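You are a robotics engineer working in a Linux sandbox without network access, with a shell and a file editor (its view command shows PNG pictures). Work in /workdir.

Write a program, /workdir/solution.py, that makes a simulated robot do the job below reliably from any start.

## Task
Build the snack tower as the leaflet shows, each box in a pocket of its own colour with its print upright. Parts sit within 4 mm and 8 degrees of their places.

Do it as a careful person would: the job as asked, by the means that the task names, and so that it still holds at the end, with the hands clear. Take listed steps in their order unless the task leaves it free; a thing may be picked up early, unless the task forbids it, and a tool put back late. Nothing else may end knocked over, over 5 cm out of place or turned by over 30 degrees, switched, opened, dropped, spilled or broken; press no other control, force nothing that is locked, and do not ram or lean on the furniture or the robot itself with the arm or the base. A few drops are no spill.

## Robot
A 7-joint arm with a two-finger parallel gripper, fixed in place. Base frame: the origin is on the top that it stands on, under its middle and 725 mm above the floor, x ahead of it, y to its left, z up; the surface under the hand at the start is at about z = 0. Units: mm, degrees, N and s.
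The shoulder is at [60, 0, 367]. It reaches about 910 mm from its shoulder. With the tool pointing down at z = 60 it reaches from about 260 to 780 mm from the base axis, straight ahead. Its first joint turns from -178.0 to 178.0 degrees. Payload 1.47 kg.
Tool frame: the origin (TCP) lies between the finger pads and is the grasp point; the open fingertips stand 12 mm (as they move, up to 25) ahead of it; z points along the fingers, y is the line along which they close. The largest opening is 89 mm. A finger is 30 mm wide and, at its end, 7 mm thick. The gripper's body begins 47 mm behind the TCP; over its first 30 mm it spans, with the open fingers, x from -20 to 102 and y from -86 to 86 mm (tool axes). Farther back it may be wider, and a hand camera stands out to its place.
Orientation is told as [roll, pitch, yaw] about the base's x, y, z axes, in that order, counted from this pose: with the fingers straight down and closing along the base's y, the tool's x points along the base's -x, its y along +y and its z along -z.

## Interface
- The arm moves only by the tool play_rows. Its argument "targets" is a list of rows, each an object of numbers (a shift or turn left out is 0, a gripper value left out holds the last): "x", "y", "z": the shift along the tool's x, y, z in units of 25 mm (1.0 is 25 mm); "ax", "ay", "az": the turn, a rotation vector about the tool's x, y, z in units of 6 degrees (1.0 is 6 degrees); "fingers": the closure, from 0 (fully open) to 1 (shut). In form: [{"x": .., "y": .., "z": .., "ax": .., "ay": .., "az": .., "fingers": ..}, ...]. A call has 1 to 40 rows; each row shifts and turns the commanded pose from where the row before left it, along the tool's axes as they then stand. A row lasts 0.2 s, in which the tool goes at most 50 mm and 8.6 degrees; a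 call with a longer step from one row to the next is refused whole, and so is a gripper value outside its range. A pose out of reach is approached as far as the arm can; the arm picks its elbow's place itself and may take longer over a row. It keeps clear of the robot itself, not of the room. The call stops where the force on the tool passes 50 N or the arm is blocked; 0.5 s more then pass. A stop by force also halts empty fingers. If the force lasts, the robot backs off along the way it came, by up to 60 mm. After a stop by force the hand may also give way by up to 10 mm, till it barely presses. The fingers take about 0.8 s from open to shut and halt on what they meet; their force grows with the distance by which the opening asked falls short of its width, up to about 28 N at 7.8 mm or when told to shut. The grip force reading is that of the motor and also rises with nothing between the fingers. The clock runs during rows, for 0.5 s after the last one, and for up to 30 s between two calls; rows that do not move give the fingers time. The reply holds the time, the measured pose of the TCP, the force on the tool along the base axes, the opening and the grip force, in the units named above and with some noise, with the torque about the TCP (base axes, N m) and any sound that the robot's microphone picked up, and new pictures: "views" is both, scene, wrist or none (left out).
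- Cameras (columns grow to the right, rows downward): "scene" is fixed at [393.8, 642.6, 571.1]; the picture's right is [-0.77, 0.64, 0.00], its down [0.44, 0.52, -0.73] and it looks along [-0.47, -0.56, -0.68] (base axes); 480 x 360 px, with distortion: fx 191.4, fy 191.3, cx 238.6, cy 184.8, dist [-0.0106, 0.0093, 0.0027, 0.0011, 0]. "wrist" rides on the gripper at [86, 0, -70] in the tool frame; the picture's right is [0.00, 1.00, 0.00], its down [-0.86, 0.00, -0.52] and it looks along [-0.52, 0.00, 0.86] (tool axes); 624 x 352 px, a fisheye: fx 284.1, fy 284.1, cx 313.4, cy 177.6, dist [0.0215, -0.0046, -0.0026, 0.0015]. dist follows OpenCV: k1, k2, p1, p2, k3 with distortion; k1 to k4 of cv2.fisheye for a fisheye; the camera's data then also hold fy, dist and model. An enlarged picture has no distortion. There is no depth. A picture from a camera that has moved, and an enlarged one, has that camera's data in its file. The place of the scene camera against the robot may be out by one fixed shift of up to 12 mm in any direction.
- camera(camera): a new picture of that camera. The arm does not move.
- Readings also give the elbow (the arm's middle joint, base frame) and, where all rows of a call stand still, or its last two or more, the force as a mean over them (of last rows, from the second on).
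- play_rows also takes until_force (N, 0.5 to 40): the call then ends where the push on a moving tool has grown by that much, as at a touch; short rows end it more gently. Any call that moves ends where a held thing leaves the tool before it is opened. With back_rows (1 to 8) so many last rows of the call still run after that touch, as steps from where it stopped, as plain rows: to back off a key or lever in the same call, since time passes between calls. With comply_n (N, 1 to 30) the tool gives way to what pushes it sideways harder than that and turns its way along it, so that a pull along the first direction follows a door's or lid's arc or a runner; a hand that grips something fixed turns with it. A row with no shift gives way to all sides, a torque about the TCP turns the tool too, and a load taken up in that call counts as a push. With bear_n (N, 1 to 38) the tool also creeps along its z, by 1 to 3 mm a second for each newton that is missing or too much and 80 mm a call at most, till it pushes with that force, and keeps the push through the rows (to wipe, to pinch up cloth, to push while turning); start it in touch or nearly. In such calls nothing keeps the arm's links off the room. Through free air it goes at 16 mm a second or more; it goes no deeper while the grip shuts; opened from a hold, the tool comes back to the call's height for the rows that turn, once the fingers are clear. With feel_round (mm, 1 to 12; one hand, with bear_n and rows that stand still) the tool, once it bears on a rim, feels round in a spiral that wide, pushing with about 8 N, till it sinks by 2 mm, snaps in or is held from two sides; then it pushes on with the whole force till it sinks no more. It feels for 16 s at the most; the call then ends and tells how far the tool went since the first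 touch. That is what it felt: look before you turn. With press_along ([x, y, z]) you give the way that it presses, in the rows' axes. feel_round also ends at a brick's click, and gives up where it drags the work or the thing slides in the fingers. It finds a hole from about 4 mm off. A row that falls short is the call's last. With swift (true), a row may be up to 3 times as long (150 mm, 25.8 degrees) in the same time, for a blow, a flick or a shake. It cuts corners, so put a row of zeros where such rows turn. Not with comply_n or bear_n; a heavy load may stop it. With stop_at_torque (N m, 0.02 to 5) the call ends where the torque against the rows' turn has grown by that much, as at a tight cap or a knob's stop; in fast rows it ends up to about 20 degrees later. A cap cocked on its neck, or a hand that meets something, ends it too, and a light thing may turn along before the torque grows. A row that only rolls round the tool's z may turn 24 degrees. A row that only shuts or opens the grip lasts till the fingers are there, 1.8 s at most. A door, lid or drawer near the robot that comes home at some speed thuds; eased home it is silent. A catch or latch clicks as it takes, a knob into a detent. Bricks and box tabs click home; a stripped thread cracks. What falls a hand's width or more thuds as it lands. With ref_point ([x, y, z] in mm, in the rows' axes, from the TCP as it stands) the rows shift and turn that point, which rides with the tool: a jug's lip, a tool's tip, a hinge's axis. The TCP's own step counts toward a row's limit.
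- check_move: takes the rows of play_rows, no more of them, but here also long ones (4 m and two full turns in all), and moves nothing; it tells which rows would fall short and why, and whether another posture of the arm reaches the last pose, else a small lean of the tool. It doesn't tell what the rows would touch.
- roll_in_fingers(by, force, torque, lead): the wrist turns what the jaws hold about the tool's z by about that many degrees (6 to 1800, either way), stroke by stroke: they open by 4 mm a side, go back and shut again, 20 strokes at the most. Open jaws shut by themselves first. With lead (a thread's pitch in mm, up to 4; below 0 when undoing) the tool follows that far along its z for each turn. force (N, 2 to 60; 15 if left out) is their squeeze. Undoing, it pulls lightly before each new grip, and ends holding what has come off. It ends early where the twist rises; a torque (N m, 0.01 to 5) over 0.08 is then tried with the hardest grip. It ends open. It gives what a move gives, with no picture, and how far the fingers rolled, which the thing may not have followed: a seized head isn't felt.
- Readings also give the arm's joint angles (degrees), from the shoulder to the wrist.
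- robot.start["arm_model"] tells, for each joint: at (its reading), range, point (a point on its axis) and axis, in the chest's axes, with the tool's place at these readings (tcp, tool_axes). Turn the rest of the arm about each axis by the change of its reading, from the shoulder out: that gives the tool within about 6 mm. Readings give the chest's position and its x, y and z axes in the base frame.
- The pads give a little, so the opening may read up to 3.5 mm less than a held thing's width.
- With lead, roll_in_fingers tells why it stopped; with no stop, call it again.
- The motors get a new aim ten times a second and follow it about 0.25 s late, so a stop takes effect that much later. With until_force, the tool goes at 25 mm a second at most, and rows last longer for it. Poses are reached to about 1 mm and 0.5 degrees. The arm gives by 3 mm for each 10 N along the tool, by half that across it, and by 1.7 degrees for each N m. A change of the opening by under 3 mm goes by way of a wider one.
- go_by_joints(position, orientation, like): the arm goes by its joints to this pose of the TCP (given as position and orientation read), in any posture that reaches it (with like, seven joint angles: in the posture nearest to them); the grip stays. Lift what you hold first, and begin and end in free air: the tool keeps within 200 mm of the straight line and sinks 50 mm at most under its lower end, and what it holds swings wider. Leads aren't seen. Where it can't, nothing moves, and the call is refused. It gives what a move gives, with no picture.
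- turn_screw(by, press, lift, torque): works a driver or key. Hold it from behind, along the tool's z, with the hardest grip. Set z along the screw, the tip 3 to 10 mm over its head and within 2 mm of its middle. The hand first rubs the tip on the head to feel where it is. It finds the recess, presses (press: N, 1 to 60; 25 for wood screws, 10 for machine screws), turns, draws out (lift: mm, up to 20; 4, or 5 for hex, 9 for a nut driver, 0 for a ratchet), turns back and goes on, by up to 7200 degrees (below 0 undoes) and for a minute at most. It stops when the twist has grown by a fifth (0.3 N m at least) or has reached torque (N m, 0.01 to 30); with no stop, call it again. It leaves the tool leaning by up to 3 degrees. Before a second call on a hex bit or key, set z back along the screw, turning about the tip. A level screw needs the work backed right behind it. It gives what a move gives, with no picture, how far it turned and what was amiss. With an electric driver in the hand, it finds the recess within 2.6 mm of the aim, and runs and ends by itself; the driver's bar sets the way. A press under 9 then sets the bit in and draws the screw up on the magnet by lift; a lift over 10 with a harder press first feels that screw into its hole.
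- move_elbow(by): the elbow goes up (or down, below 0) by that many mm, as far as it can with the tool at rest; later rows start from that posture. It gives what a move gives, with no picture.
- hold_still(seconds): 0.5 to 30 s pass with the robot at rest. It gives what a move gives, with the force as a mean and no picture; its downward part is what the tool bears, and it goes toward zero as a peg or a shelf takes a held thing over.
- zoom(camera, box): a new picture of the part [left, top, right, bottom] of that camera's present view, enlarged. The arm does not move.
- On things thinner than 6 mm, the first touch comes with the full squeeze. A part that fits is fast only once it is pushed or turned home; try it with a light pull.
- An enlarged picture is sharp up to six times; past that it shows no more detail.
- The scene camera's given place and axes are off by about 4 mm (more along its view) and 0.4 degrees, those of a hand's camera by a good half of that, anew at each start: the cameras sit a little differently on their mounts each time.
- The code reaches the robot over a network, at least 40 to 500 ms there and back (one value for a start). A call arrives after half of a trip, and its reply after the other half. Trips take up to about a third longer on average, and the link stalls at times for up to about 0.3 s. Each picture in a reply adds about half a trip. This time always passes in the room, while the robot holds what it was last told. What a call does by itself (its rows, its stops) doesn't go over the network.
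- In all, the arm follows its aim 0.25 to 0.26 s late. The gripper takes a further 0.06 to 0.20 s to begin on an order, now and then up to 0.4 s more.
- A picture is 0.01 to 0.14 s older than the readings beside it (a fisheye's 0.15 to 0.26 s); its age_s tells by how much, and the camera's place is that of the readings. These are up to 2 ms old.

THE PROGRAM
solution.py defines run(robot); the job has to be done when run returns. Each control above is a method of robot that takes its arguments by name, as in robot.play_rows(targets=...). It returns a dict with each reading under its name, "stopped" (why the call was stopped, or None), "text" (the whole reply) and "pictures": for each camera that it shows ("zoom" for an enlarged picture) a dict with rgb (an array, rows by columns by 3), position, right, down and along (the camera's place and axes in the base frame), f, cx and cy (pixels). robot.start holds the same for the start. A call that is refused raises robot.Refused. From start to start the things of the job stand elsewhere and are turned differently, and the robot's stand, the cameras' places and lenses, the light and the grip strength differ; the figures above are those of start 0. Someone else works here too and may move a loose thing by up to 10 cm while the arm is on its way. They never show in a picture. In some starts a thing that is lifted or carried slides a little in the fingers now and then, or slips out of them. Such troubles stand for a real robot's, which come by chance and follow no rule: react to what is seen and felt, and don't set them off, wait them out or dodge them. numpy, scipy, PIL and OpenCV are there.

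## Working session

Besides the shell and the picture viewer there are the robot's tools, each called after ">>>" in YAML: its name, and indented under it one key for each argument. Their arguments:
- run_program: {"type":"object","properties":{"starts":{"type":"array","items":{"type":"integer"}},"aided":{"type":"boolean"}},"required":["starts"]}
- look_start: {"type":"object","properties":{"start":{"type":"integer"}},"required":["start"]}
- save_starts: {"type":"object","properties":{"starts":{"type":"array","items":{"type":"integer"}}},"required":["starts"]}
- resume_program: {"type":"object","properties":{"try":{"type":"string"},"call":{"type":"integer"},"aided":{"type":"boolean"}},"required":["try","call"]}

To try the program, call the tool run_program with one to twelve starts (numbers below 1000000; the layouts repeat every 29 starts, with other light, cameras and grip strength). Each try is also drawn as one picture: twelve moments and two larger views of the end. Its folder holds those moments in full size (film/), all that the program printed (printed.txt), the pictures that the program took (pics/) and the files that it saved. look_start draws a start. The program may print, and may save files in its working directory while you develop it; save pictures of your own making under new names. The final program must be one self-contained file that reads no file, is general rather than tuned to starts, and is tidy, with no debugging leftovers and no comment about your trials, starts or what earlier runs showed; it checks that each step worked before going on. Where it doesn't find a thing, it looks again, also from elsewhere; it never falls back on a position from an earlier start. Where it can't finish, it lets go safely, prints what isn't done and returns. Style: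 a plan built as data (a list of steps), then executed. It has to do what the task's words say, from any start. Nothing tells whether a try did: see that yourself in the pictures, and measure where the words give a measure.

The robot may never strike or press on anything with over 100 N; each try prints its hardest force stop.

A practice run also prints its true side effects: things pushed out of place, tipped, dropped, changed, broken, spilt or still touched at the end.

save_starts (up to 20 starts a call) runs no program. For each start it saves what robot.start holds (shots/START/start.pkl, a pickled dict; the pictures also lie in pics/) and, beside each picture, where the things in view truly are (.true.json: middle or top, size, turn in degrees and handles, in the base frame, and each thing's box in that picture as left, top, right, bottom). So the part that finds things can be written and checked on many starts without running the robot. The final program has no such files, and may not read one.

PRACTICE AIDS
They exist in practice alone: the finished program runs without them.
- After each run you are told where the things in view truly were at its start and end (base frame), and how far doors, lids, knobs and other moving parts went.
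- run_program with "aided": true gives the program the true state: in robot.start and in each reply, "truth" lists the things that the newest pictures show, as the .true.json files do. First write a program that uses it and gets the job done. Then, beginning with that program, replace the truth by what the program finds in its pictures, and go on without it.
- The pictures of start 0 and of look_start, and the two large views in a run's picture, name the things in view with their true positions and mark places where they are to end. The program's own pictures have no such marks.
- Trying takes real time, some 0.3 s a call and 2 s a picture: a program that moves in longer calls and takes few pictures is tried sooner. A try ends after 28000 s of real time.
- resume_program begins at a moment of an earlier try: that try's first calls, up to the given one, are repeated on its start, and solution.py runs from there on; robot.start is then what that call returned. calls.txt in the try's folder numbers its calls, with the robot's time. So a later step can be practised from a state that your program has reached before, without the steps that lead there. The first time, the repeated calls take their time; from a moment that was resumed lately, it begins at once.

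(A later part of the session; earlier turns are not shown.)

```bash
cd /workdir && cat src/p4* src/p5*
```

```text
# ---------------------------------------------------------------- pictures

MOUNT = shift(86, 0, -70) @ turn("z", 90) @ turn("x", -31.15)     # the hand's camera in the tool's frame

# colour: its hue, how far a hue may differ, and its least saturation
HUES = {TAN: (38, 22, 0.25), RED: (1, 14, 0.38), BLUE: (221, 19, 0.33), GREEN: (150, 34, 0.28),
        PINK: (333, 21, 0.22), PURPLE: (266, 22, 0.25)}
GRAZING = 0.33      # a box's face that is seen more slantwise than this cosine may be lost in glare
TABLE_TINT = np.array([0.95, 1.0, 1.03])


def likeness(rgb, colour):
    """How much each pixel looks like the colour, from 0 to 1; for white, its pale brightness on a log scale."""
    if colour == WHITE:
        return 1.2 * np.log(rgb.min(-1) + 6)
    if colour not in HUES:
        return np.zeros(rgb.shape[:-1], np.float32)
    hsv = cv2.cvtColor(rgb, cv2.COLOR_RGB2HSV)
    hue, spread, least = HUES[colour]
    off = np.abs((hsv[..., 0] - hue + 180) % 360 - 180)
    saturation = hsv[..., 1] * hsv[..., 2] / (hsv[..., 2] + 6)
    return np.clip((spread - off) / 10 + 0.5, 0, 1) * np.clip((saturation - least) / 0.2 + 0.5, 0, 1)


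class Lens:
    """What is learnt about a camera: its white balance, and how it sits differently from what it reports."""

    def __init__(self):
        self.gains, self.error = np.ones(3, np.float32), np.eye(4)


class View:
    """One undistorted picture, with the hand as it stood."""

    def __init__(self, picture, lens, hand=()):
        self.raw, self.lens, self.hand = np.ascontiguousarray(picture["rgb"]), lens, list(hand)
        self.f, self.centre = picture["f"], np.array([picture["cx"], picture["cy"]])
        self.size = np.array(self.raw.shape[1::-1])
        self.reported = shift(*picture["position"])
        self.reported[:3, :3] = Rotation.from_matrix(np.c_[picture["right"], picture["down"], picture["along"]]).as_matrix()

    @property
    def pose(self):
        return self.reported @ self.lens.error

    @property
    def eye(self):
        return self.pose[:3, 3]

    @property
    def rgb(self):
        return self.raw * self.lens.gains

    def project(self, points):
        """Pixels and depths of points."""
        local = (points - self.eye) @ self.pose[:3, :3]
        depth = local[..., 2]
        return self.centre + self.f * local[..., :2] / np.maximum(depth, 1e-3)[..., None], depth

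    def rays(self, pixels):
        return unit(np.c_[(pixels - self.centre) / self.f, np.ones(len(pixels))] @ self.pose[:3, :3].T)

    def shows(self, pixels, border=2):
        return ((pixels >= border) & (pixels <= self.size - 1 - border)).all(-1)

    def colours(self, pixels):
        """Colours at a two-dimensional array of pixels."""
        where = pixels.astype(np.float32)
        return cv2.remap(self.raw, where[..., 0], where[..., 1], cv2.INTER_LINEAR,
                         borderMode=cv2.BORDER_REPLICATE) * self.lens.gains


# ---------------------------------------------------------------- fitting a thing's edges to pictures

# Points on a thing (in its frame) where a picture should show an edge, with the edge's normal in
# the picture and the colours before and behind it.
Contour = namedtuple("Contour", "points normals before behind")


def contour_of(thing, view, others, pitch):
    own = thing.solids
    points, tangents = (np.vstack(part) for part in zip(*(edges_of(solid, view.eye, pitch) for solid in own)))
    pixels, depth = view.project(points)
    along = view.project(points + 0.1 * tangents)[0] - pixels
    keep = view.shows(pixels, 4) & (depth > 20) & (norm(along) * depth > 0.025 * view.f)
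    points, tangents, pixels, depth = points[keep], tangents[keep], pixels[keep], depth[keep]
    normals = unit(along[keep][:, ::-1] * (1, -1))
    aside = normals * np.maximum(1.5, 0.7 * view.f / depth)[:, None]
    solids = own + others + view.hand
    reach, index = cast(solids, view.eye, view.rays(np.vstack([pixels, pixels - aside, pixels + aside])))
    reach, index = reach.reshape(3, -1), index.reshape(3, -1)[1:]
    before, behind = np.array([solid.colour for solid in solids] + [DARK])[index]
    mine = (index >= 0) & (index < len(own))
    covered = ((reach[1:] < norm(points - view.eye) + np.where(np.array([before, behind]) == HAND, 3, -4)) & ~mine).any(0)
    keep = (reach[0] > norm(points - view.eye) - 0.7) & mine.any(0) & ~covered
    shows = (before != behind) | ((before == WHITE) & (index[0] != index[1]) & mine.all(0))
    before, behind = np.where(mine[0], before, DARK), np.where(mine[1], behind, DARK)
    local = carry(inverse(thing.pose), points)
    if thing.kind in BOXES:
        outward, toward = local - (0, 0, thing.kind.half[2]), unit(view.eye - points) @ thing.pose[:3, :3]
        facing_eye = np.sign(outward) * toward * (np.abs(outward) > thing.kind.half - 0.01)
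        shows &= ~((facing_eye > 0) & (facing_eye < GRAZING)).any(1)
        across = unit(np.cross(tangents @ thing.pose[:3, :3], toward))
        across *= np.sign((across * outward).sum(1, keepdims=True))
        local -= ROUNDING * (np.abs(across).sum(1, keepdims=True) - 1) * across
    keep &= shows
    return Contour(local[keep], normals[keep], before[keep], behind[keep])


def edge_offsets(view, contour, pixels, scale, reach):
    """How far along each normal the picture shows its edge (in pixels), and how plainly."""
    stride = max(1.0, scale / 4, reach / 24)
    count = int(reach / stride) + 6
    offsets = np.arange(-count, count + 1) * stride
    sideways = contour.normals[:, None, ::-1] * (1, -1) * stride
    strips = pixels[:, None] + offsets[:, None] * contour.normals[:, None]
    rgb = sum(view.colours(strips + k * sideways) for k in (-1, 0, 1)) / 3
    contrast = np.zeros(rgb.shape[:2])
    plain = contour.before == contour.behind
    for colour in set(contour.before) | set(contour.behind):
        sign = np.where(contour.behind == colour, 1, -1) * ((contour.before == colour) | (contour.behind == colour))
        if colour != DARK:
            contrast[sign != 0] += sign[sign != 0, None] * likeness(rgb[sign != 0], colour)
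    response = 3.3 * ndimage.gaussian_filter1d(contrast, 1.3, axis=1, order=1)
    response[plain] = 2 * np.abs(response[plain])
    any_edge = norm(ndimage.gaussian_filter1d(np.log(rgb + 6), 1.3, axis=1, order=1))
    response = np.maximum(response, 0.28 * np.tanh(6 * any_edge))
    nearness = np.exp(-0.5 * (offsets / (reach + stride)) ** 2) * (np.abs(offsets) <= reach + stride)
    rows, best = np.arange(len(pixels)), (np.minimum(response, 0.8 + 0.1 * response) * nearness).argmax(1)
    best = np.clip(best, 3, 2 * count - 3)
    slope = norm(ndimage.gaussian_filter1d(rgb, 0.9, axis=1, order=1))
    around = best[:, None] + np.arange(-2, 3)
    weights = slope[rows[:, None], around] ** 4 + 1e-9
    return (offsets[around] * weights).sum(1) / weights.sum(1), response[rows, best]


def edge_terms(thing, view, contour, reach):
    """Misses in mm, their weights, and their derivatives by the thing's motion, its outline's swelling and the camera's motion."""
    points = carry(thing.pose, contour.points)
    pixels, depth = view.project(points)
    scale = view.f / depth
    offsets, response = edge_offsets(view, contour, pixels, scale.mean(), max(reach * scale.mean(), 2.0))
    slant = (contour.normals * (pixels - view.centre)).sum(1) / view.f
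    pull = np.c_[contour.normals, -slant] @ view.pose[:3, :3].T
    by_thing = np.c_[pull, np.cross(points - thing.middle, pull)]
    by_camera = -np.c_[pull @ view.pose[:3, :3], np.cross(points - view.eye, pull) @ view.pose[:3, :3]]
    outward = (contour.before != DARK).astype(float) - (contour.behind != DARK)
    return offsets / scale, np.clip(response / 0.2 - 0.5, 0, 1), np.hypot(0.25, 0.5 / scale), np.c_[by_thing, outward, by_camera]


def trust(mm, degrees, frame=np.eye(4)):
    """How firmly a pose is known, from its spreads along and about the frame's axes."""
    axes = np.kron(np.eye(2), frame[:3, :3])
    return axes @ np.diag(np.r_[np.broadcast_to(mm, 3), np.radians(np.broadcast_to(degrees, 3))] ** -2.0) @ axes.T


RESTING = trust((20, 20, 0.05), (0.05, 0.05, 30))
FREE = trust(8, 10)
SWELLING = 0.3      # an outline may look about this much too wide or too narrow all round


def fit(thing, views, others, prior=RESTING, reach=6.0, lens=None, pitch=None):
    """Moves the thing till its edges match the views; returns the share of them that do, and how many were tried.

    With a lens, that camera's mounting error is estimated as well.
    """
    pitch = pitch or float(np.clip(thing.kind.half.max() / 14, 2, 8))
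    first_pose, first_middle = thing.pose, thing.middle
    others = [solid for solid in others if solid.colour != DARK or solid.half[2] < 100]
    firm = block_diag(prior, SWELLING ** -2, *[trust((2.2, 2.2, 5), 0.3)] * bool(lens))
    contours, share, count = [], 0.0, 0
    for stage, span in enumerate([reach, reach, reach / 2, reach / 3, min(reach / 3, 1.2), min(reach / 3, 1.0)]):
        if stage in (0, 2, 4):
            contours = [(view, contour_of(thing, view, others, pitch)) for view in views]
        terms = [edge_terms(thing, view, contour, span) for view, contour in contours if len(contour.points) > 3]
        if not terms:
            return 0.0, 0
        miss, plain, spread, jac = (np.concatenate(part) for part in zip(*terms))
        drift = np.r_[thing.middle - first_middle, rotvec_of(thing.pose @ inverse(first_pose)), 0]
        if lens:
            drift = np.r_[drift, lens.error[:3, 3], rotvec_of(lens.error)]
        jac, step, sunk = jac[:, :len(firm)], np.zeros(len(firm)), -lowest(thing.solids)
        for width in (0.7, 0.45, 0.3, 0.3):
            left = miss - jac @ step
            weights = plain * 0.3 / spread ** 2 / (1 + (left / (width * span + spread)) ** 2) ** 2
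            stiffness, pull = jac.T @ (jac * weights[:, None]) + firm, jac.T @ (weights * miss) - firm @ drift
            step = np.linalg.solve(stiffness, pull)
            if step[2] < sunk:     # the table holds it up
                stiffness[2, 2] += 100
                pull[2] += 100 * sunk
                step = np.linalg.solve(stiffness, pull)
        thing.pose = twist(step[3:6], thing.middle + step[:3]) @ shift(*-thing.middle) @ thing.pose
        if lens:
            lens.error = lens.error @ twist(step[10:], step[7:10])
        share, count = float((plain * (np.abs(miss - jac @ step) < 0.4 + 1.5 * spread)).mean()), len(miss)
    return share, count


# ---------------------------------------------------------------- finding things in pictures


class Grid:
    """Square cells over a level rectangle; arrays over it are indexed by x, then y."""

    def __init__(self, frame, half, cell):
        self.cell = cell
        self.shape = tuple(2 * int(h / cell) + 1 for h in half)
        self.frame = frame @ shift(*(-cell * (n // 2) for n in self.shape))

    def points(self, indices, z=0.0):
        indices = np.atleast_2d(indices)
        return carry(self.frame, np.c_[indices * self.cell, np.full(len(indices), z)])

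    def indices(self, points):
        return carry(inverse(self.frame), points)[..., :2] / self.cell

    def warp(self, view, image, z=0.0):
        """The image laid on the level at height z; zero where the view doesn't reach."""
        local = inverse(view.pose) @ self.frame @ shift(z=z)
        plane = np.c_[local[:3, 1] * self.cell, local[:3, 0] * self.cell, local[:3, 3]]
        lens = np.array([[view.f, 0, view.centre[0]], [0, view.f, view.centre[1]], [0, 0, 1]])
        laid = cv2.warpPerspective(image, lens @ plane, self.shape[::-1], flags=cv2.INTER_LINEAR | cv2.WARP_INVERSE_MAP)
        rows, columns = np.ogrid[:self.shape[0], :self.shape[1]]
        laid[plane[2, 0] * columns + plane[2, 1] * rows + plane[2, 2] < 20] = 0
        return laid


def backdrop(view, solids, coarse=4):
    """Per pixel, how far the view's rays go before they meet the hand, the robot or a solid, and its colour."""
    solids = solids + view.hand + [solid._replace(colour=HAND) for solid in STAND + COLUMN]
    columns, rows = (np.arange(n // coarse) * coarse + (coarse - 1) / 2 for n in view.size)
    reach, index = cast(solids, view.eye, view.rays(lattice(rows, columns)[:, ::-1]))
    colours = np.array([solid.colour for solid in solids] + [HAND], np.uint8)[index]
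    return (cv2.resize(image.reshape(len(rows), -1), tuple(view.size), interpolation=cv2.INTER_NEAREST)
            for image in (np.minimum(reach, 1e5).astype(np.float32), colours))


def grown(mask, pixels):
    return cv2.dilate(mask.astype(np.uint8), np.ones((2 * pixels + 1,) * 2)) > 0


def find_table(views):
    """The table's frame: the dark rectangle in the views, with its x away from the robot."""
    grid = Grid(shift(300), (1300, 1300), 10)
    total, count = np.zeros((2,) + grid.shape, np.float32)
    for view in views:
        free = (~grown(next(backdrop(view, [])) < 1e4, 5)).astype(np.float32)
        total += grid.warp(view, free * np.log(view.rgb[..., :2].mean(-1) + 5))
        count += grid.warp(view, free)
    seen, shade = count > 0.5, total / np.maximum(count, 0.5)
    limit = cv2.threshold((40 * shade[seen]).astype(np.uint8), 0, 1, cv2.THRESH_OTSU)[0] / 40
    darkness = (np.clip((limit - shade) / 0.2, -1, 1) * seen).astype(np.float32)
    middle, best = (grid.shape[0] // 2,) * 2, (-np.inf, None)
    for yaw in np.arange(0, 180, 1.0):
        turned = cv2.warpAffine(darkness, cv2.getRotationMatrix2D(middle, -yaw, 1), grid.shape)
        score = ndimage.uniform_filter(turned, (2 * TABLE_HALF / grid.cell).astype(int) | 1, mode="constant")
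        index = np.unravel_index(score.argmax(), score.shape)
        if score[index] > best[0]:
            best = score[index], shift(300) @ turn("z", yaw) @ shift(*(np.array(index) - middle) * grid.cell)
    frame = best[1]
    return frame if frame[:3, 0] @ frame[:3, 3] > 0 else frame @ turn("z", 180)


def paleness(view, plain, size):
    """How much each pixel looks whiter than the plain ground round it, for a thing of this size in pixels."""
    rgb = view.rgb
    shade = 40 * np.log(rgb.min(-1) + 6)
    usual = np.median(shade[plain]) if plain.any() else 255
    ground = np.where(plain, shade, usual)[::8, ::8].clip(0, 255).astype(np.uint8)
    ground = cv2.resize(cv2.medianBlur(ground, int(np.clip(size / 3, 5, 151)) | 1), tuple(view.size))
    grey = (rgb.min(-1) + 6) / (rgb.max(-1) + 6)
    return np.clip((shade - ground - 10) / 8 + 0.5, 0, 1) * np.clip((grey - 0.68) / 0.1 + 0.5, 0, 1)


def white_balance(views, table):
    """The gains that give the table its true tint."""
    top = [block(DARK, *1.8 * TABLE_HALF, -30, 0, table)]
    pixels = np.vstack([view.raw[list(backdrop(view, top))[1] == DARK][::20] for view in views]) + 1.0
    return (TABLE_TINT / np.median(pixels / pixels[:, 1:2], 0)).astype(np.float32)


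def votes_for(view, kind, colour, behind):
    """Per pixel, above zero where this colour shows and the known things don't account for it, below where it doesn't show."""
    plain = ~grown((behind != DARK) & (behind != TAN), 3)
    size = 2 * kind.half.max() * view.f / max(view.eye[2], 150)
    if colour == WHITE:
        return np.minimum(1.6 * paleness(view, plain, size) - 0.6, plain).astype(np.float32)
    votes = 1.6 * likeness(view.rgb, colour) - 0.6
    if kind in BOXES:
        votes = np.maximum(votes, 0.6 * paleness(view, plain, size) - 0.6)
    return np.minimum(votes, ~grown((behind == colour) | (behind == HAND) | (behind == WHITE), 3)).astype(np.float32)


class Search:
    """Looks for one kind of thing by the colours in some views, among solids that are known."""

    def __init__(self, kind, views, known):
        self.kind, self.views, self.known = kind, views, known
        telling = [solid for solid in kind.solids if solid.colour == kind.colour or solid.colour not in (TAN, WHITE, HAND)]
        self.palette = sorted({solid.colour for solid in telling})
        self.size = kind.half.max()
        skins = [skin_of(solid, max(7, self.size / 6)) for solid in telling]
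        self.points, self.faces = (np.vstack(part).astype(np.float32) for part in zip(*skins))
        self.colours = np.concatenate([np.full(len(points), self.palette.index(solid.colour))
                                       for solid, (points, _) in zip(telling, skins)])
        self.least_area = 0.1 * norm(self.faces).sum()
        self.depths, self.votes = [], []
        for view in views:
            depth, behind = backdrop(view, known)
            self.depths.append(cv2.erode(depth, np.ones((5, 5))))
            self.votes.append(np.array([votes_for(view, kind, colour, behind) for colour in self.palette]))

    def score(self, poses):
        """For each pose, the area (mm2) that the views agree with less what they don't, and the two added up."""
        agreed, seen = np.zeros((2, len(poses)))
        for view, depth, votes in zip(self.views, self.depths, self.votes):
            pixel, ahead = view.project(poses[0, :3, 3])
            if ahead < 0 or not view.shows(pixel, -3 * self.size * view.f / ahead):
                continue
            local = (inverse(view.pose) @ poses).astype(np.float32)
            points = carry(local, self.points)
            far = norm(points)
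            area = np.maximum(-(points * (self.faces @ local[:, :3, :3].transpose(0, 2, 1))).sum(-1), 0) / far
            pixels = view.centre + 0.5 + view.f * points[..., :2] / np.maximum(points[..., 2:], 1)
            columns, rows = np.moveaxis(np.clip(pixels, 0, view.size - 1).astype(int), -1, 0)
            area *= view.shows(pixels, 0) & (far < depth[rows, columns] + 10)
            area *= votes[self.colours, rows, columns]
            agreed += area.sum(1)
            seen += np.abs(area).sum(1)
        return agreed, seen

    def volume(self, grid, heights):
        """The views' mean vote for each colour, height and cell; votes against count for little."""
        total, count = np.zeros((len(self.palette), len(heights)) + grid.shape, np.float32), np.zeros((len(heights),) + grid.shape)
        flat = grid.points(lattice(*map(np.arange, grid.shape)))[:, :2].reshape(grid.shape + (2,))
        for view, depth, votes in zip(self.views, self.depths, self.votes):
            aside = norm(flat - view.eye[:2])
            for level, z in enumerate(heights):
                open_to_view = grid.warp(view, depth, z) > np.hypot(aside, view.eye[2] - z) - 14
                count[level] += open_to_view
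                for colour, image in enumerate(votes):
                    laid = grid.warp(view, image, z) * open_to_view
                    total[colour, level] += np.maximum(laid, 0.25 * laid)
        return (total / (count + 0.7)).astype(np.float32)

    def guesses(self, frame, half, heights, count):
        """For each of the most likely places within the rectangle, the best pose there for each way of resting."""
        grid = Grid(frame, half, max(4, self.size / 16))
        pitch = 2 * grid.cell
        levels = np.arange(0, min(2 * self.kind.half[2], 110) + max(heights) + pitch, pitch) + pitch / 2
        volume, span = self.volume(grid, levels), int(1.5 * self.size / grid.cell) + 2
        maps, poses = [], []
        for height, rest in product(heights, self.kind.rests):
            period = 360 / self.kind.fold if rest is self.kind.rests[0] else 360
            yaws = np.arange(-30, 31, 10) if self.kind is LEAFLET else np.arange(0, period, 10)
            turned = [shift(z=height) @ turn("z", yaw) @ resting(self.kind, rest) for yaw in yaws]
            scores = np.zeros((len(turned),) + grid.shape, np.float32)
            for pose, score in zip(turned, scores):
                points = carry(pose, self.points)
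                cells = np.round(points[:, :2] / grid.cell).astype(int) + span
                kernel = np.zeros((len(self.palette), len(levels) + 1, 2 * span + 1, 2 * span + 1), np.float32)
                np.add.at(kernel, (self.colours, np.minimum(points[:, 2] // pitch, len(levels)).astype(int), *cells.T), norm(self.faces))
                for index in np.argwhere(kernel[:, :-1].any((2, 3))):
                    score += cv2.filter2D(volume[tuple(index)], -1, kernel[tuple(index)], borderType=cv2.BORDER_CONSTANT)
            maps.append(scores.max(0))
            poses.append((np.array(turned), scores.argmax(0)))
        maps, cells = np.array(maps), lattice(*map(np.arange, grid.shape)).reshape(grid.shape + (2,))
        for _ in range(count):
            peak = np.unravel_index(maps.max(0).argmax(), grid.shape)
            near = norm(cells - peak) * grid.cell < 0.7 * self.size
            found = []
            for score, (turned, best) in zip(maps, poses):
                cell = np.unravel_index(np.where(near, score, -np.inf).argmax(), grid.shape)
                found.append(grid.frame @ shift(*np.array(cell) * grid.cell) @ turned[best[cell]])
            yield found
            maps[:, near] = -np.inf

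    def climb(self, pose, spreads):
        """A pose near this one that scores best; spreads are along (mm) and about (degrees) the room's axes."""
        random, centre = np.random.default_rng(0), shift(z=self.kind.half[2])
        middle = pose @ centre
        spreads = np.r_[spreads[:3], np.radians(spreads[3:])]
        for shrink in 0.75 ** np.arange(7):
            moves = random.normal(0, shrink, (80, 6)) * spreads
            poses = np.tile(middle, (len(moves), 1, 1))
            poses[:, :3, :3] = Rotation.from_rotvec(moves[:, 3:]).as_matrix() @ middle[:3, :3]
            poses[:, :3, 3] += moves[:, :3]
            move = moves[np.argsort(-self.score(poses @ inverse(centre))[0])[:8]].mean(0)
            middle = twist(move[3:], middle[:3, 3] + move[:3]) @ shift(*-middle[:3, 3]) @ middle
        return middle @ inverse(centre)

    def judge(self, pose, prior):
        """Fits the edges from this pose on and tells how well the result suits the views."""
        thing = Thing(self.kind, pose)
        share, count = fit(thing, self.views, self.known, prior, reach=max(5, self.size / 14))
        agreed, seen = self.score(thing.pose[None])
        return Sighting(thing, share * count / (count + 8), agreed[0], agreed[0] / (seen[0] + 1))

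    def convinces(self, sighting):
        return sighting.share > 0.35 and sighting.purity > 0.2 and sighting.area > self.least_area


# share: of the edges that match; area and purity: what the colours say, in all and per area seen.
Sighting = namedtuple("Sighting", "thing share area purity")


def resting(kind, rest):
    """The thing's pose when it lies in this way on z = 0, with its middle over the origin."""
    pose = rest @ shift(z=-kind.half[2])
    return shift(z=-lowest(placed(kind.solids, pose))) @ pose
```

```bash
cd /workdir && cat src/p6* src/p7*
```

```text
# ---------------------------------------------------------------- what is where

FIXTURES = (LEAFLET, WAFER_BOARD, MINT_BOARD)
STOCK = {LEAFLET: 1, BASE: 1, TIER: 1, WAFER_BOARD: 1, MINT_BOARD: 1,
         RED_BOX: 4, BLUE_BOX: 4, GREEN_BOX: 4, FLOWER: 1, POST: 1}


def busyness(thing, views):
    """How much more the views vary at a board's fittings than they do all over it."""
    fittings = [carry(thing.pose, skin_of(solid, 8)[0]) for solid in thing.kind.solids[1:]]
    groups = [carry(thing.pose, skin_of(thing.kind.solids[0], 12)[0])] + fittings
    samples = [[] for _ in groups]
    for view in views:
        shade = ndimage.gaussian_gradient_magnitude(np.log(view.rgb[..., 0] + 6), 1)
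        plain = ~grown(likeness(view.rgb, TAN) < 0.3, 2)
        for points, found in zip(groups, samples):
            pixels, depth = view.project(points)
            columns, rows = pixels[view.shows(pixels) & (depth > 0)].astype(int).T
            found += list(shade[rows, columns][plain[rows, columns]])
    usual = np.percentile(samples[0] or [1], 30)
    return sum(min(np.median(found) / usual, 8) - 4 for found in samples[1:] if len(found) > 20)


class World:
    """The table and the things that are known to be on it."""

    def __init__(self, table):
        self.table, self.things = table, []

    def all_of(self, kind):
        return [thing for thing in self.things if thing.kind is kind]

    def missing(self):
        return [kind for kind, count in STOCK.items() if len(self.all_of(kind)) < count]

    def solids(self, *without):
        return [solid for thing in self.things if thing not in without for solid in thing.solids]

    def scenery(self, *without):
        """What a picture shows besides these things."""
        return self.solids(*without) + [block(DARK, *2 * TABLE_HALF - 16, -30, 0, self.table)]

    def obstacles(self, *without):
        return self.solids(*without) + placed(ROOM, self.table)

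    def ground(self, thing):
        """The height of what is under the thing: the table, a board or a floor of the tower."""
        floors = [other.solids[0] for other in self.things
                  if other.kind in (WAFER_BOARD, MINT_BOARD, BASE, TIER) and other.kind is not thing.kind]
        above = thing.middle + 5 * UP
        return 0 if thing.kind in FIXTURES + (BASE,) else max(0, above[2] - cast(floors, above, -UP[None])[0][0])

    def laid_down(self, thing):
        """The nearest pose in which the thing would lie still on the ground."""
        ups = [turn("z", yaw)[:3, :3] @ rest[2, :3] for rest in thing.kind.rests for yaw in np.arange(0, 360, 360 / thing.kind.fold)]
        up = thing.pose[2, :3]
        if thing.kind in BOXES:
            ups.append(-UP)
        if thing.kind is POST:
            ups.append(unit(up * (1, 1, 0)))
        axis = thing.pose[:3, :3] @ max(ups, key=lambda candidate: candidate @ up)
        level = twist(unit(np.cross(axis, UP)) * np.arccos(min(axis[2], 1)))
        pose = shift(*thing.middle) @ level @ shift(*-thing.middle) @ thing.pose
        return shift(z=self.ground(thing) - lowest(placed(thing.kind.solids, pose))) @ pose

    def best_sighting(self, search, lying, leaning):
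        """Of the poses that these lead to, lying still or leaning, the one that suits the views best."""
        sightings = [search.judge(self.laid_down(Thing(search.kind, pose)), RESTING) for pose in lying]
        if search.kind not in FIXTURES + (BASE,):
            starts = leaning + [max(sightings, key=lambda sighting: sighting.share).thing.pose]
            for pose in starts:
                sightings.append(search.judge(pose, FREE))
                sightings[-1].thing.leans = True
        most = max(1, *(sighting.area for sighting in sightings))
        return max(sightings, key=lambda s: s.share + s.area / most - 0.15 * s.thing.leans)

    def discover(self, kind, views, frame=None, half=TABLE_HALF, heights=(4,)):
        """Looks for one more thing of this kind within a rectangle, and notes it if it is there."""
        search = Search(kind, views, self.scenery())
        step = max(5, search.size / 12)
        flat, free = np.array([step, step, 0, 0, 0, 10]), np.array([step, step, step, 10, 10, 10])
        for guesses in search.guesses(self.table if frame is None else frame, half, heights, 3):
            lying = np.array([search.climb(self.laid_down(Thing(kind, pose)), flat) for pose in guesses[:len(kind.rests)]])
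            leaning = np.array([search.climb(pose, free) for pose in guesses])
            leaning = search.climb(leaning[search.score(leaning)[0].argmax()], free / 2)
            sighting = self.best_sighting(search, lying[np.argsort(-search.score(lying)[0])[:3]], [leaning])
            self.last = sighting
            if search.convinces(sighting):
                thing = sighting.thing
                if kind in (WAFER_BOARD, MINT_BOARD):
                    ways = [Thing(board, thing.pose @ turn("z", yaw)) for board in (WAFER_BOARD, MINT_BOARD)
                            if not self.all_of(board) for yaw in (0, 90, 180, 270)]
                    thing = max(ways, key=lambda way: busyness(way, views))
                    fit(thing, views, self.scenery(), reach=8)
                thing.views = list(views)
                self.things.append(thing)
                return thing
        return None

    def discover_all(self, views, **where):
        for kind in STOCK:
            while kind in self.missing() and self.discover(kind, views, **where):
                pass

    def riders(self, thing):
        """The thing and all that sits in it."""
        return [thing] + [rider for other in self.things if other.carrier is thing for rider in self.riders(other)]

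    def move(self, thing, pose):
        change = pose @ inverse(thing.pose)
        for rider in self.riders(thing):
            rider.pose = change @ rider.pose

    def forget(self, thing):
        for rider in self.riders(thing):
            self.things.remove(rider)

    def whole(self, thing):
        """The kind that the thing makes up with all that sits in it."""
        solids = [solid for rider in self.riders(thing) for solid in placed(rider.solids, inverse(thing.pose))]
        if len(solids) == len(thing.kind.solids):
            return thing.kind
        return Kind(thing.kind.name, thing.kind.colour, solids, thing.kind.half + (0, 0, 30), 1, UPRIGHT)

    def find_again(self, thing, views):
        """Follows an upright thing that was moved a little, with all that sits in it."""
        search = Search(self.whole(thing), views, self.scenery(*self.riders(thing)))
        poses = [search.climb(guesses[0], np.array([6, 6, 0, 0, 0, 8]))
                 for guesses in search.guesses(shift(*thing.pose[:2, 3]), (160, 160), (0,), 1)]
        best = max((search.judge(pose @ turn("z", yaw), RESTING) for pose in poses for yaw in range(0, 360, 45)),
                   key=lambda sighting: sighting.share)
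        if best.share > 0.5:
            self.move(thing, best.thing.pose)

    def risk(self, places):
        """A price for carrying a thing over each place: if it slips, it bounces the further the higher it was,
        and it is hard to get back from the table's edges, the leaflet, the robot's stand and the tower."""
        below = places[:, None] * (1, 1, 0) + np.outer((5, 80), UP)
        traps = STAND + [thing.solids[thing.kind is LEAFLET] for thing in self.things if thing.kind in (LEAFLET, BASE)]
        gaps = np.minimum(clearance(traps, below, np.zeros(2), 400),
                          (TABLE_HALF - np.abs(carry(inverse(self.table), places)[:, :2])).min(1))
        height = np.maximum(places[:, 2], 0)
        return height / 100 + 6 * np.exp(-(np.maximum(gaps, 0) / (30 + 0.6 * height)) ** 2)

    def track(self, thing, views, prior=None):
        """Brings the thing's pose up to date if the views show it near its place; None if they show too little of it."""
        if prior is None:
            prior = trust(1.5, 1.5) if thing.leans else trust((4, 4, 0.05), (0.05, 0.05, 5))
        trial = Thing(self.whole(thing), thing.pose)
        share, count = fit(trial, views, self.scenery(*self.riders(thing)), prior, reach=5)
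        if count < 25:
            return None
        if share > 0.55:
            self.move(thing, trial.pose)
        return share > 0.55

    def is_gone(self, thing, view):
        """Whether the view plainly shows that the thing isn't where it was."""
        pixel, depth = view.project(thing.middle)
        if depth < 0 or not view.shows(pixel, 20):
            return False
        search = Search(thing.kind, [view], self.scenery(thing))
        agreed, seen = search.score(thing.pose[None])
        if agreed[0] > -0.5 * seen[0] or seen[0] < search.least_area / 2:
            return False
        return fit(Thing(thing.kind, thing.pose), [view], self.scenery(thing), trust(2, 2), reach=4)[0] < 0.55

    def study(self, thing, view):
        """Works out from a close view and the earlier ones just how a loose thing lies; tells whether it is there."""
        kind, views = thing.kind, thing.views + [view]
        if self.is_gone(thing, view):
            return False
        poses = [thing.pose]
        if kind in (POST, FLOWER):
            poses = [thing.pose @ turn("z", 360 / kind.fold * share) for share in (0, 0.25, 0.5, 0.75)]
        if kind is POST and tilt_of(thing.pose) > 20:
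            poses += [end_for_end(kind, pose) for pose in poses]
        found = self.best_sighting(Search(kind, views, self.scenery(thing)), poses, poses * thing.leans).thing
        thing.pose, thing.leans, thing.views = found.pose, found.leans, views
        return self.track(thing, [view]) is not False

    def print_side(self, thing):
        """Above zero if the brand, a pale band on both faces, is at the box's top end; near zero if that isn't seen."""
        half, total, weight = thing.kind.half, 0.0, 1.0
        for view, side in product(thing.views, (-1, 1)):
            band = lattice(np.linspace(-0.75, 0.75, 14), [side], np.linspace(0.62, 0.8, 5)) * half
            points = carry(thing.pose, np.vstack([band, band * (1, 1, -1)]) + (0, 0, half[2]))
            pixels, depth = view.project(points)
            square_on = side * thing.pose[:3, 1] @ unit(view.eye - thing.middle)
            reach = cast(self.solids(thing) + view.hand + STAND, view.eye, unit(points - view.eye))[0]
            seen = (view.shows(pixels) & (depth > 0) & (reach > norm(points - view.eye))).reshape(2, -1).all(0)
            if square_on > 0.2 and seen.sum() > 20:
                rgb = view.colours(pixels.reshape(2, -1, 2))[:, seen] + 3
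                paler = (rgb.min(-1) / rgb.max(-1)).mean(1) @ (1, -1)
                worth = square_on * seen.mean() * (view.f / depth.mean()) ** 2
                total, weight = total + worth * paler, weight + worth
        return total / weight


# ---------------------------------------------------------------- looking

PICTURE_LAG = 0.5      # pictures are older than the readings, so the arm rests this long (s) before each


def facing(eye, target, roll):
    """A camera's pose at the eye, looking at the target and rolled about that line."""
    along = unit(target - eye)
    right = unit(np.cross(along, (1.0, 0.01, 0.02)))
    pose = shift(*eye)
    pose[:3, :3] = np.c_[right, np.cross(along, right), along]
    return pose @ turn("z", roll)


def way_up(bearing, slant):
    """The direction that leans from straight up by the slant, toward the bearing."""
    return (turn("z", bearing) @ turn("y", slant))[:3, 2]


class Eyes:
    """Takes pictures with the hand's camera, and brings it to where it sees well."""

    def __init__(self, arm):
        self.arm, self.lens = arm, Lens()
        self.fisheye = arm.robot.start["pictures"]["wrist"]

    def shoot(self, target=None, span=None):
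        """An enlarged picture that reaches a span (mm) round the target; without one, a wide picture."""
        height, width = self.fisheye["rgb"].shape[:2]
        middle, half = np.array([self.fisheye["cx"], self.fisheye["cy"]]), 0.7 * self.fisheye["f"]
        if target is not None:
            local = carry(inverse(self.arm.pose @ MOUNT), target[None])[0]
            middle = middle + self.fisheye["f"] * np.arctan2(norm(local[:2]), local[2]) * unit(local[:2])
            half = min(half, max(24, self.fisheye["f"] * np.arctan(span / norm(local))))
        middle = np.clip(middle, 24, (width - 24, height - 24))
        box = np.r_[np.maximum(middle - half, 0), np.minimum(middle + half, (width, height))]
        time.sleep(PICTURE_LAG)
        view = View(self.arm.robot.zoom(camera="wrist", box=box.tolist())["pictures"]["zoom"], self.lens)
        view.hand = placed(finger_solids(self.arm.width) + PALM[:1], view.reported @ inverse(MOUNT))
        return view

    def go_to_see(self, target, zones, distance, cost_of, screens=()):
        """Aims the camera at the target from the cheapest direction; cost_of prices the camera's z and x axes."""
        ways = [UP] + [way_up(bearing, slant) for slant in (18, 36, 54) for bearing in range(slant, slant + 360, 40)]
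        ways = np.array(ways)[cast(screens, target, np.array(ways))[0] > distance]
        cameras = np.array([facing(target + way * distance * far, target, roll)
                            for way in ways for far in (1, 1.35) for roll in range(0, 360, 45)]).reshape(-1, 4, 4)
        cost = cost_of(cameras[:, :3, 2], cameras[:, :3, 0]) + norm(cameras[:, :3, 3] - target) / distance
        tools, solids = cameras @ inverse(MOUNT), sum(zones, [])
        roomy = np.flatnonzero(hand_gaps(solids, tools, self.arm.opening) > 25)
        order = roomy[np.argsort(cost[roomy])]
        for batch in np.array_split(order, len(order) // 60 + 1):
            q, which = self.arm.chain.postures(tools[batch])
            total = cost[batch][which] + 0.4 * self.arm.chain.strain(q) + 0.15 * np.abs(q - self.arm.q).max(1, initial=0)
            clear = np.flatnonzero(self.arm.gaps(solids, q, self.arm.opening) > 25) if len(q) else []
            for k in sorted(clear, key=total.__getitem__)[:4]:
                try:
                    self.arm.travel(zones, q[k])
                    return True
                except Trouble:
                    continue
        return False


def looking(way, right=None):
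    """A price for camera poses by how far their direction, and perhaps their roll, is from the one wanted."""
    def cost_of(ways, rights):
        cost = 4 * np.arccos((ways @ way).clip(-1, 1))
        return cost if right is None else cost + 1 - rights @ right
    return cost_of


FROM_ABOVE = looking(-UP)
```

```bash
cd /workdir && cat src/p8*
```

```text
# ---------------------------------------------------------------- planning how to take a thing and set it down

# The fingers close across this width, turned by any of the yaws about the frame's z. They aim at one of the
# heights and reach past it by one of the depths; band is the half width and the heights of what a pad can touch.
# They may come askew by the skew, or turned about the upright; the thing then tips or turns as they close on it.
Grip = namedtuple("Grip", "width yaws heights depths band cost skew frame", defaults=[0, np.eye(4)])


def box_grips(kind):
    width, thickness, height = 2 * kind.half
    heights, depths = (height - 14, height - 22, height / 2, 10), (12, 6, 3, 0, -6)
    return [Grip(thickness, (0, 180), heights, depths, (width / 2, 0, height), 0, 14),
            Grip(width, (90, 270), heights, depths, (thickness / 2, 0, height), 1.0, 9),
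            Grip(height, (0, 180), (-10, 0, 10), (6, 3, 0, -4), (thickness / 2, -width / 2, width / 2), 2.5, 7,
                 shift(z=height / 2) @ turn("x", 90) @ turn("y", 90))]


GRIPS = {**{kind: box_grips(kind) for kind in BOXES},
         POST: [Grip(42, range(0, 360, 15), (66,), (14, 4), (1, 21, 84), 0),
                Grip(42, range(0, 360, 30), (40,), (8,), (1, 21, 84), 0.5)],
         TIER: [Grip(40, range(0, 360, 15), (44,), (13, 6), (1, 28, 58), 0)],
         FLOWER: [Grip(52, range(0, 360, 60), (66,), (16, 12, 8), (15, 63, 69), 0),
                  Grip(58, range(30, 360, 60), (66,), (14, 8), (1, 63, 69), 1.5)]}

# The tool's poses in the thing's frame: entries before the fingers close, poses after.
Grasps = namedtuple("Grasps", "entries openings poses widths costs")
Move = namedtuple("Move", "cost entry opening grasp width goal to_take to_set")     # the last two: postures in free air

TIGHT, ROOMY = 2.0, 20.0       # the least gap beside a thing, and in free air


@lru_cache(maxsize=None)
def grasps_of(kind, upright=None):
    """The square grasps of a kind or, given which of its axes is upright, the skewed ones."""
    found = []
    for grip in GRIPS[kind]:
        poses = np.array([shift(z=height) @ turn("z", yaw) @ turn("y", tilt) @ DOWN @ shift(z=depth - finger_tip(grip.width))
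                          for yaw, tilt, height, depth in product(grip.yaws, range(-180, 180, 15), grip.heights, grip.depths)])
        band = lattice(steps(-grip.band[0], grip.band[0], 2), steps(*grip.band[1:], 2))
        across = np.cross(poses[:, :3, 1], UP)
        touched = (band[:, :1] * across[:, None] + band[:, 1:] * UP - poses[:, None, :3, 3]) @ poses[:, :3, :3]
        back = finger_tip(grip.width) - touched[..., 2]
        touching = (np.abs(touched[..., 0]) < 15) & (back > 0) & (back < 38)
        pivots = np.array([shift(z=z) for z in (touched[..., 2] * touching).sum(1) / np.maximum(touching.sum(1), 1)])
        share, poses = touching.sum(1) / touching.sum(1).max(), grip.frame @ poses
        costs = grip.cost + 0.4 * (1 / np.maximum(share, 0.01) - 1)
        if kind is FLOWER:      # the camera should see the stem past the petals
            aslant = np.degrees(np.arccos(unit((poses @ MOUNT)[:, :3, 3])[:, 2]))
            costs += 4 * np.clip((38 - aslant) / 16, 0, 1) ** 2
        pivots = poses @ pivots
        if upright is None:
            skewed = [(poses, 0)]
        else:
            middles = np.array([shift(*pivot[:3, 3]) for pivot in pivots])
            skewed = [(pivots @ turn("x", skew) @ inverse(pivots) @ poses, 3) for skew in (-grip.skew, grip.skew) if skew]
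            skewed += [(middles @ turn("xyz"[upright], spin) @ inverse(middles) @ poses, 1 + abs(spin) / 10)
                       for spin in (-32, -16, 16, 32) if grip.skew]
        for entries, price in skewed:
            left = share > 0.25
            for opening in [gape(grip.width + more) for more in (0, 8, 16)[:3 if price else 1]]:
                centres, radii = hand_spheres(opening)
                fits = left & (clearance(kind.solids, carry(entries, centres[radii > 1]), radii[radii > 1]) > 2.5)
                found += [(entries[k], opening, poses[k], grip.width, costs[k] + price) for k in np.flatnonzero(fits)]
                left &= ~fits
    return Grasps(*map(np.array, zip(*found)))


@lru_cache(maxsize=None)
def hull_of(kind):
    """Points spread over the thing."""
    points = np.vstack([edges_of(solid, 1e3 * UP, 8)[0] for solid in kind.solids] + [skin_of(solid, 14)[0] for solid in kind.solids])
    return points[np.unique(np.round(points / 9), axis=0, return_index=True)[1]]


def hidden_share(kind, goal, grasp, solids):
    """How much of a thing that is held just over its goal the solids hide from the hand's camera."""
    pose = shift(z=25) @ goal
    eye, points = (pose @ grasp @ MOUNT)[:3, 3], carry(pose, hull_of(kind))
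    return (cast(solids, eye, unit(points - eye))[0] < norm(points - eye)).mean()


def lean_cost(poses):
    """A price for how far the tool leans from pointing down; it may not point up."""
    lean = 180 - tilt_of(poses)
    return np.where(lean < 96, (lean / 55) ** 2, np.inf)


def gap_cost(gaps, least, ample):
    return np.where(gaps > least, 2 * np.clip((ample - gaps) / (ample - least), 0, 1) ** 2, np.inf)


class Planner:
    def __init__(self, arm, world, to_come=()):
        """to_come: solids that aren't there yet, but are to be reckoned with."""
        self.arm, self.world, self.to_come = arm, world, list(to_come)

    def reach(self, poses, openings, solids, widely):
        """For each pose of the open hand, what it costs to get there and the best posture for it."""
        costs, postures = np.full(len(poses), np.inf), np.zeros((len(poses), 7))
        hand = costs.copy()
        for opening in set(openings):
            same = np.flatnonzero((openings == opening) & np.isfinite(lean_cost(poses)))
            hand[same] = gap_cost(hand_gaps(solids, poses[same], opening), TIGHT, 9)
        possible = np.flatnonzero(np.isfinite(hand))
        if len(possible):
            q, which = self.arm.chain.postures(poses[possible], widely)
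            if len(q):
                total = hand[possible[which]] + self.arm.chain.strain(q) + gap_cost(self.arm.link_gaps(solids, q), 8, 35)
                order = np.argsort(-total)
                costs[possible[which[order]]], postures[possible[which[order]]] = total[order], q[order]
        return costs, postures

    def way_out(self, q, direction, least, solids, opening, load=None, left=()):
        """The posture in which a straight way from q first comes into free air, at least so far off; else None.

        load: points of what the hand holds; left: the solids of what stands between its open fingers at first.
        """
        distances = np.arange(0, least + 130, 10)
        poses = np.array([shift(*direction * d) for d in distances]) @ self.arm.chain.forward(q[None])[0][0]
        path, reached = self.arm.chain.solve(poses, np.tile(q, (len(poses), 1)))
        gaps = self.arm.gaps(solids, path, opening)
        smooth = np.abs(np.diff(path, axis=0, prepend=path[:1])).max(1) < 0.15
        passable = np.logical_and.accumulate(reached & smooth & (gaps > TIGHT - 0.5))
        if left:
            gaps = np.minimum(gaps, hand_gaps(left, poses, opening))
        if load is not None:
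            loaded = self.arm.gaps(solids, path, opening, load)
            passable &= np.logical_and.accumulate(loaded > min(loaded[0], 0) - 2.5)
            gaps = np.minimum(gaps, loaded)
        ends = np.flatnonzero(passable & (distances >= least))
        if not len(ends) or gaps[ends].max() < ROOMY / 2:
            return None
        return path[ends[np.minimum(gaps[ends], ROOMY).argmax()]]

    def way_off(self, q, solids, width, load, aslant=True):
        """The posture in free air that a held thing is lifted to: straight up or, failing that, aslant; else None."""
        directions = [UP] + [way_up(bearing, slant) for slant in (20, 55) for bearing in range(0, 360, 60)] * aslant
        ends = (self.way_out(q, direction, 30, solids, width, load) for direction in directions)
        return next((end for end in ends if end is not None), None)

    def ways(self, q, kind, grasp, width, solids, opening, aslant):
        """From the posture that holds the thing: free air for the empty hand, straight back, and with the thing."""
        pose = self.arm.chain.forward(q[None])[0][0]
        own = placed(kind.solids, pose @ inverse(grasp))
        back = self.way_out(q, -pose[:3, 2], 50, solids, opening, left=own)
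        up = None if back is None else self.way_off(q, solids, width, carry(inverse(grasp), hull_of(kind)), aslant)
        return None if up is None else (back, up)

    def cheapest(self, thing, grasps, goals, takes=None, widely=False):
        """The best move of the thing to one of the goals (poses with prices), or None; takes: postures for the grasps."""
        solids = self.world.obstacles(thing) + self.to_come
        poses = np.array([pose for pose, _ in goals])[:, None] @ grasps.poses
        prices = np.array([price for _, price in goals])[:, None] + grasps.costs + 1.5 * lean_cost(poses)
        order = np.argsort(prices, None)[:min(np.isfinite(prices).sum(), 2400)]
        best, leaving = None, {}
        for first in range(0, len(order), 200):
            at, by = np.unravel_index(order[first:first + 200], prices.shape)
            if best and prices[at[0], by[0]] > best.cost - 0.3:
                break
            costs, postures = self.reach(poses[at, by], gape(grasps.widths[by]), solids, widely)
            costs += prices[at, by] + (0 if takes is None else 0.3 * norm((postures - takes[by])[:, 1:6]))
            for k in np.argsort(costs)[:12]:
                if costs[k] >= (best.cost if best else np.inf):
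                    break
                details = thing.kind, grasps.poses[by[k]], grasps.widths[by[k]], solids
                if by[k] not in leaving:
                    leaving[by[k]] = (None, None) if takes is None else self.ways(takes[by[k]], *details, grasps.openings[by[k]], widely)
                cost = costs[k] + 8 * hidden_share(thing.kind, goals[at[k]][0], details[1], solids) ** 2
                arriving = leaving[by[k]] and not (best and cost >= best.cost) and self.ways(postures[k], *details, gape(details[2]), False)
                if arriving:
                    best = Move(cost, *(field[by[k]] for field in grasps[:4]), goals[at[k]][0], leaving[by[k]][0], arriving[1])
        return best

    def transfer(self, thing, choices, spurned=()):
        """The best way to take the thing and set it on a goal; the choices, lists of goals, are tried in turn.

        Grasps like the spurned ones cost more.
        """
        solids = self.world.obstacles(thing) + self.to_come

        @lru_cache(maxsize=None)
        def taking(widely, askew):
            grasps = grasps_of(thing.kind, int(np.abs(thing.pose[2, :3]).argmax()) if askew else None)
            costs, postures = self.reach(thing.pose @ grasps.entries, grasps.openings, solids, widely)
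            costs += lean_cost(thing.pose @ grasps.entries) + sum(3.0 * within(grasps.entries, other, 12, 20) for other in spurned)
            return grasps._replace(costs=grasps.costs + costs), postures

        efforts = [(1.5, False, False), (3, True, False)] + [(8, True, True)] * (thing.kind in BOXES)
        best = None
        for goals, (excess, widely, askew) in product(filter(None, choices), efforts):
            if not best or best.cost > min(price for _, price in goals) + excess:
                priced, postures = taking(widely, askew)
                move = self.cheapest(thing, priced, goals, postures, widely)
                best = min(filter(None, (best, move)), key=lambda m: m.cost, default=None)
        return best

    def spots(self, thing, near, count=6):
        """Free places on the table, within easy reach."""
        points = carry(self.world.table, lattice(*(steps(70 - h, h - 70, 35) for h in TABLE_HALF), [0]))
        solids = self.world.solids(thing) + STAND
        room = np.min([clearance(solids, points[:, None] + z * UP, np.zeros(1), 200) for z in (5, 40, 80)], 0)
        room -= thing.kind.half[0]
        out = norm(points - (60, 0, 0))
        costs = gap_cost(room, 20, 90) + ((out - 480) / 200) ** 2 + norm(points - near) / 600
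        chosen = []
        while len(chosen) < count and np.isfinite(costs.min()):
            chosen.append((points[costs.argmin()], costs.min()))
            costs[norm(points - chosen[-1][0]) < 110] = np.inf
        return [(point, cost - chosen[0][1]) for point, cost in chosen]

    def asides(self, thing):
        """Goals on free places: standing, and dearer, lying with the top toward the robot, which makes it easy to stand up."""
        standing, lying = [], []
        for point, cost in self.spots(thing, thing.middle):
            standing += [(shift(*point) @ turn("z", yaw), cost + (12 if thing.kind is FLOWER else 5)) for yaw in range(0, 360, 30)]
            for rest, aside in product(thing.kind.rests[1:], (-40, 0, 40)):
                for pose in twins(thing.kind, resting(thing.kind, rest)):
                    heading = np.degrees(np.arctan2(-point[1], 60 - point[0]) - np.arctan2(pose[1, 2], pose[0, 2]))
                    if tilt_of(pose) < 120:
                        lying.append((shift(*point) @ turn("z", heading + aside) @ pose, cost + 14))
        return [standing, lying]
```

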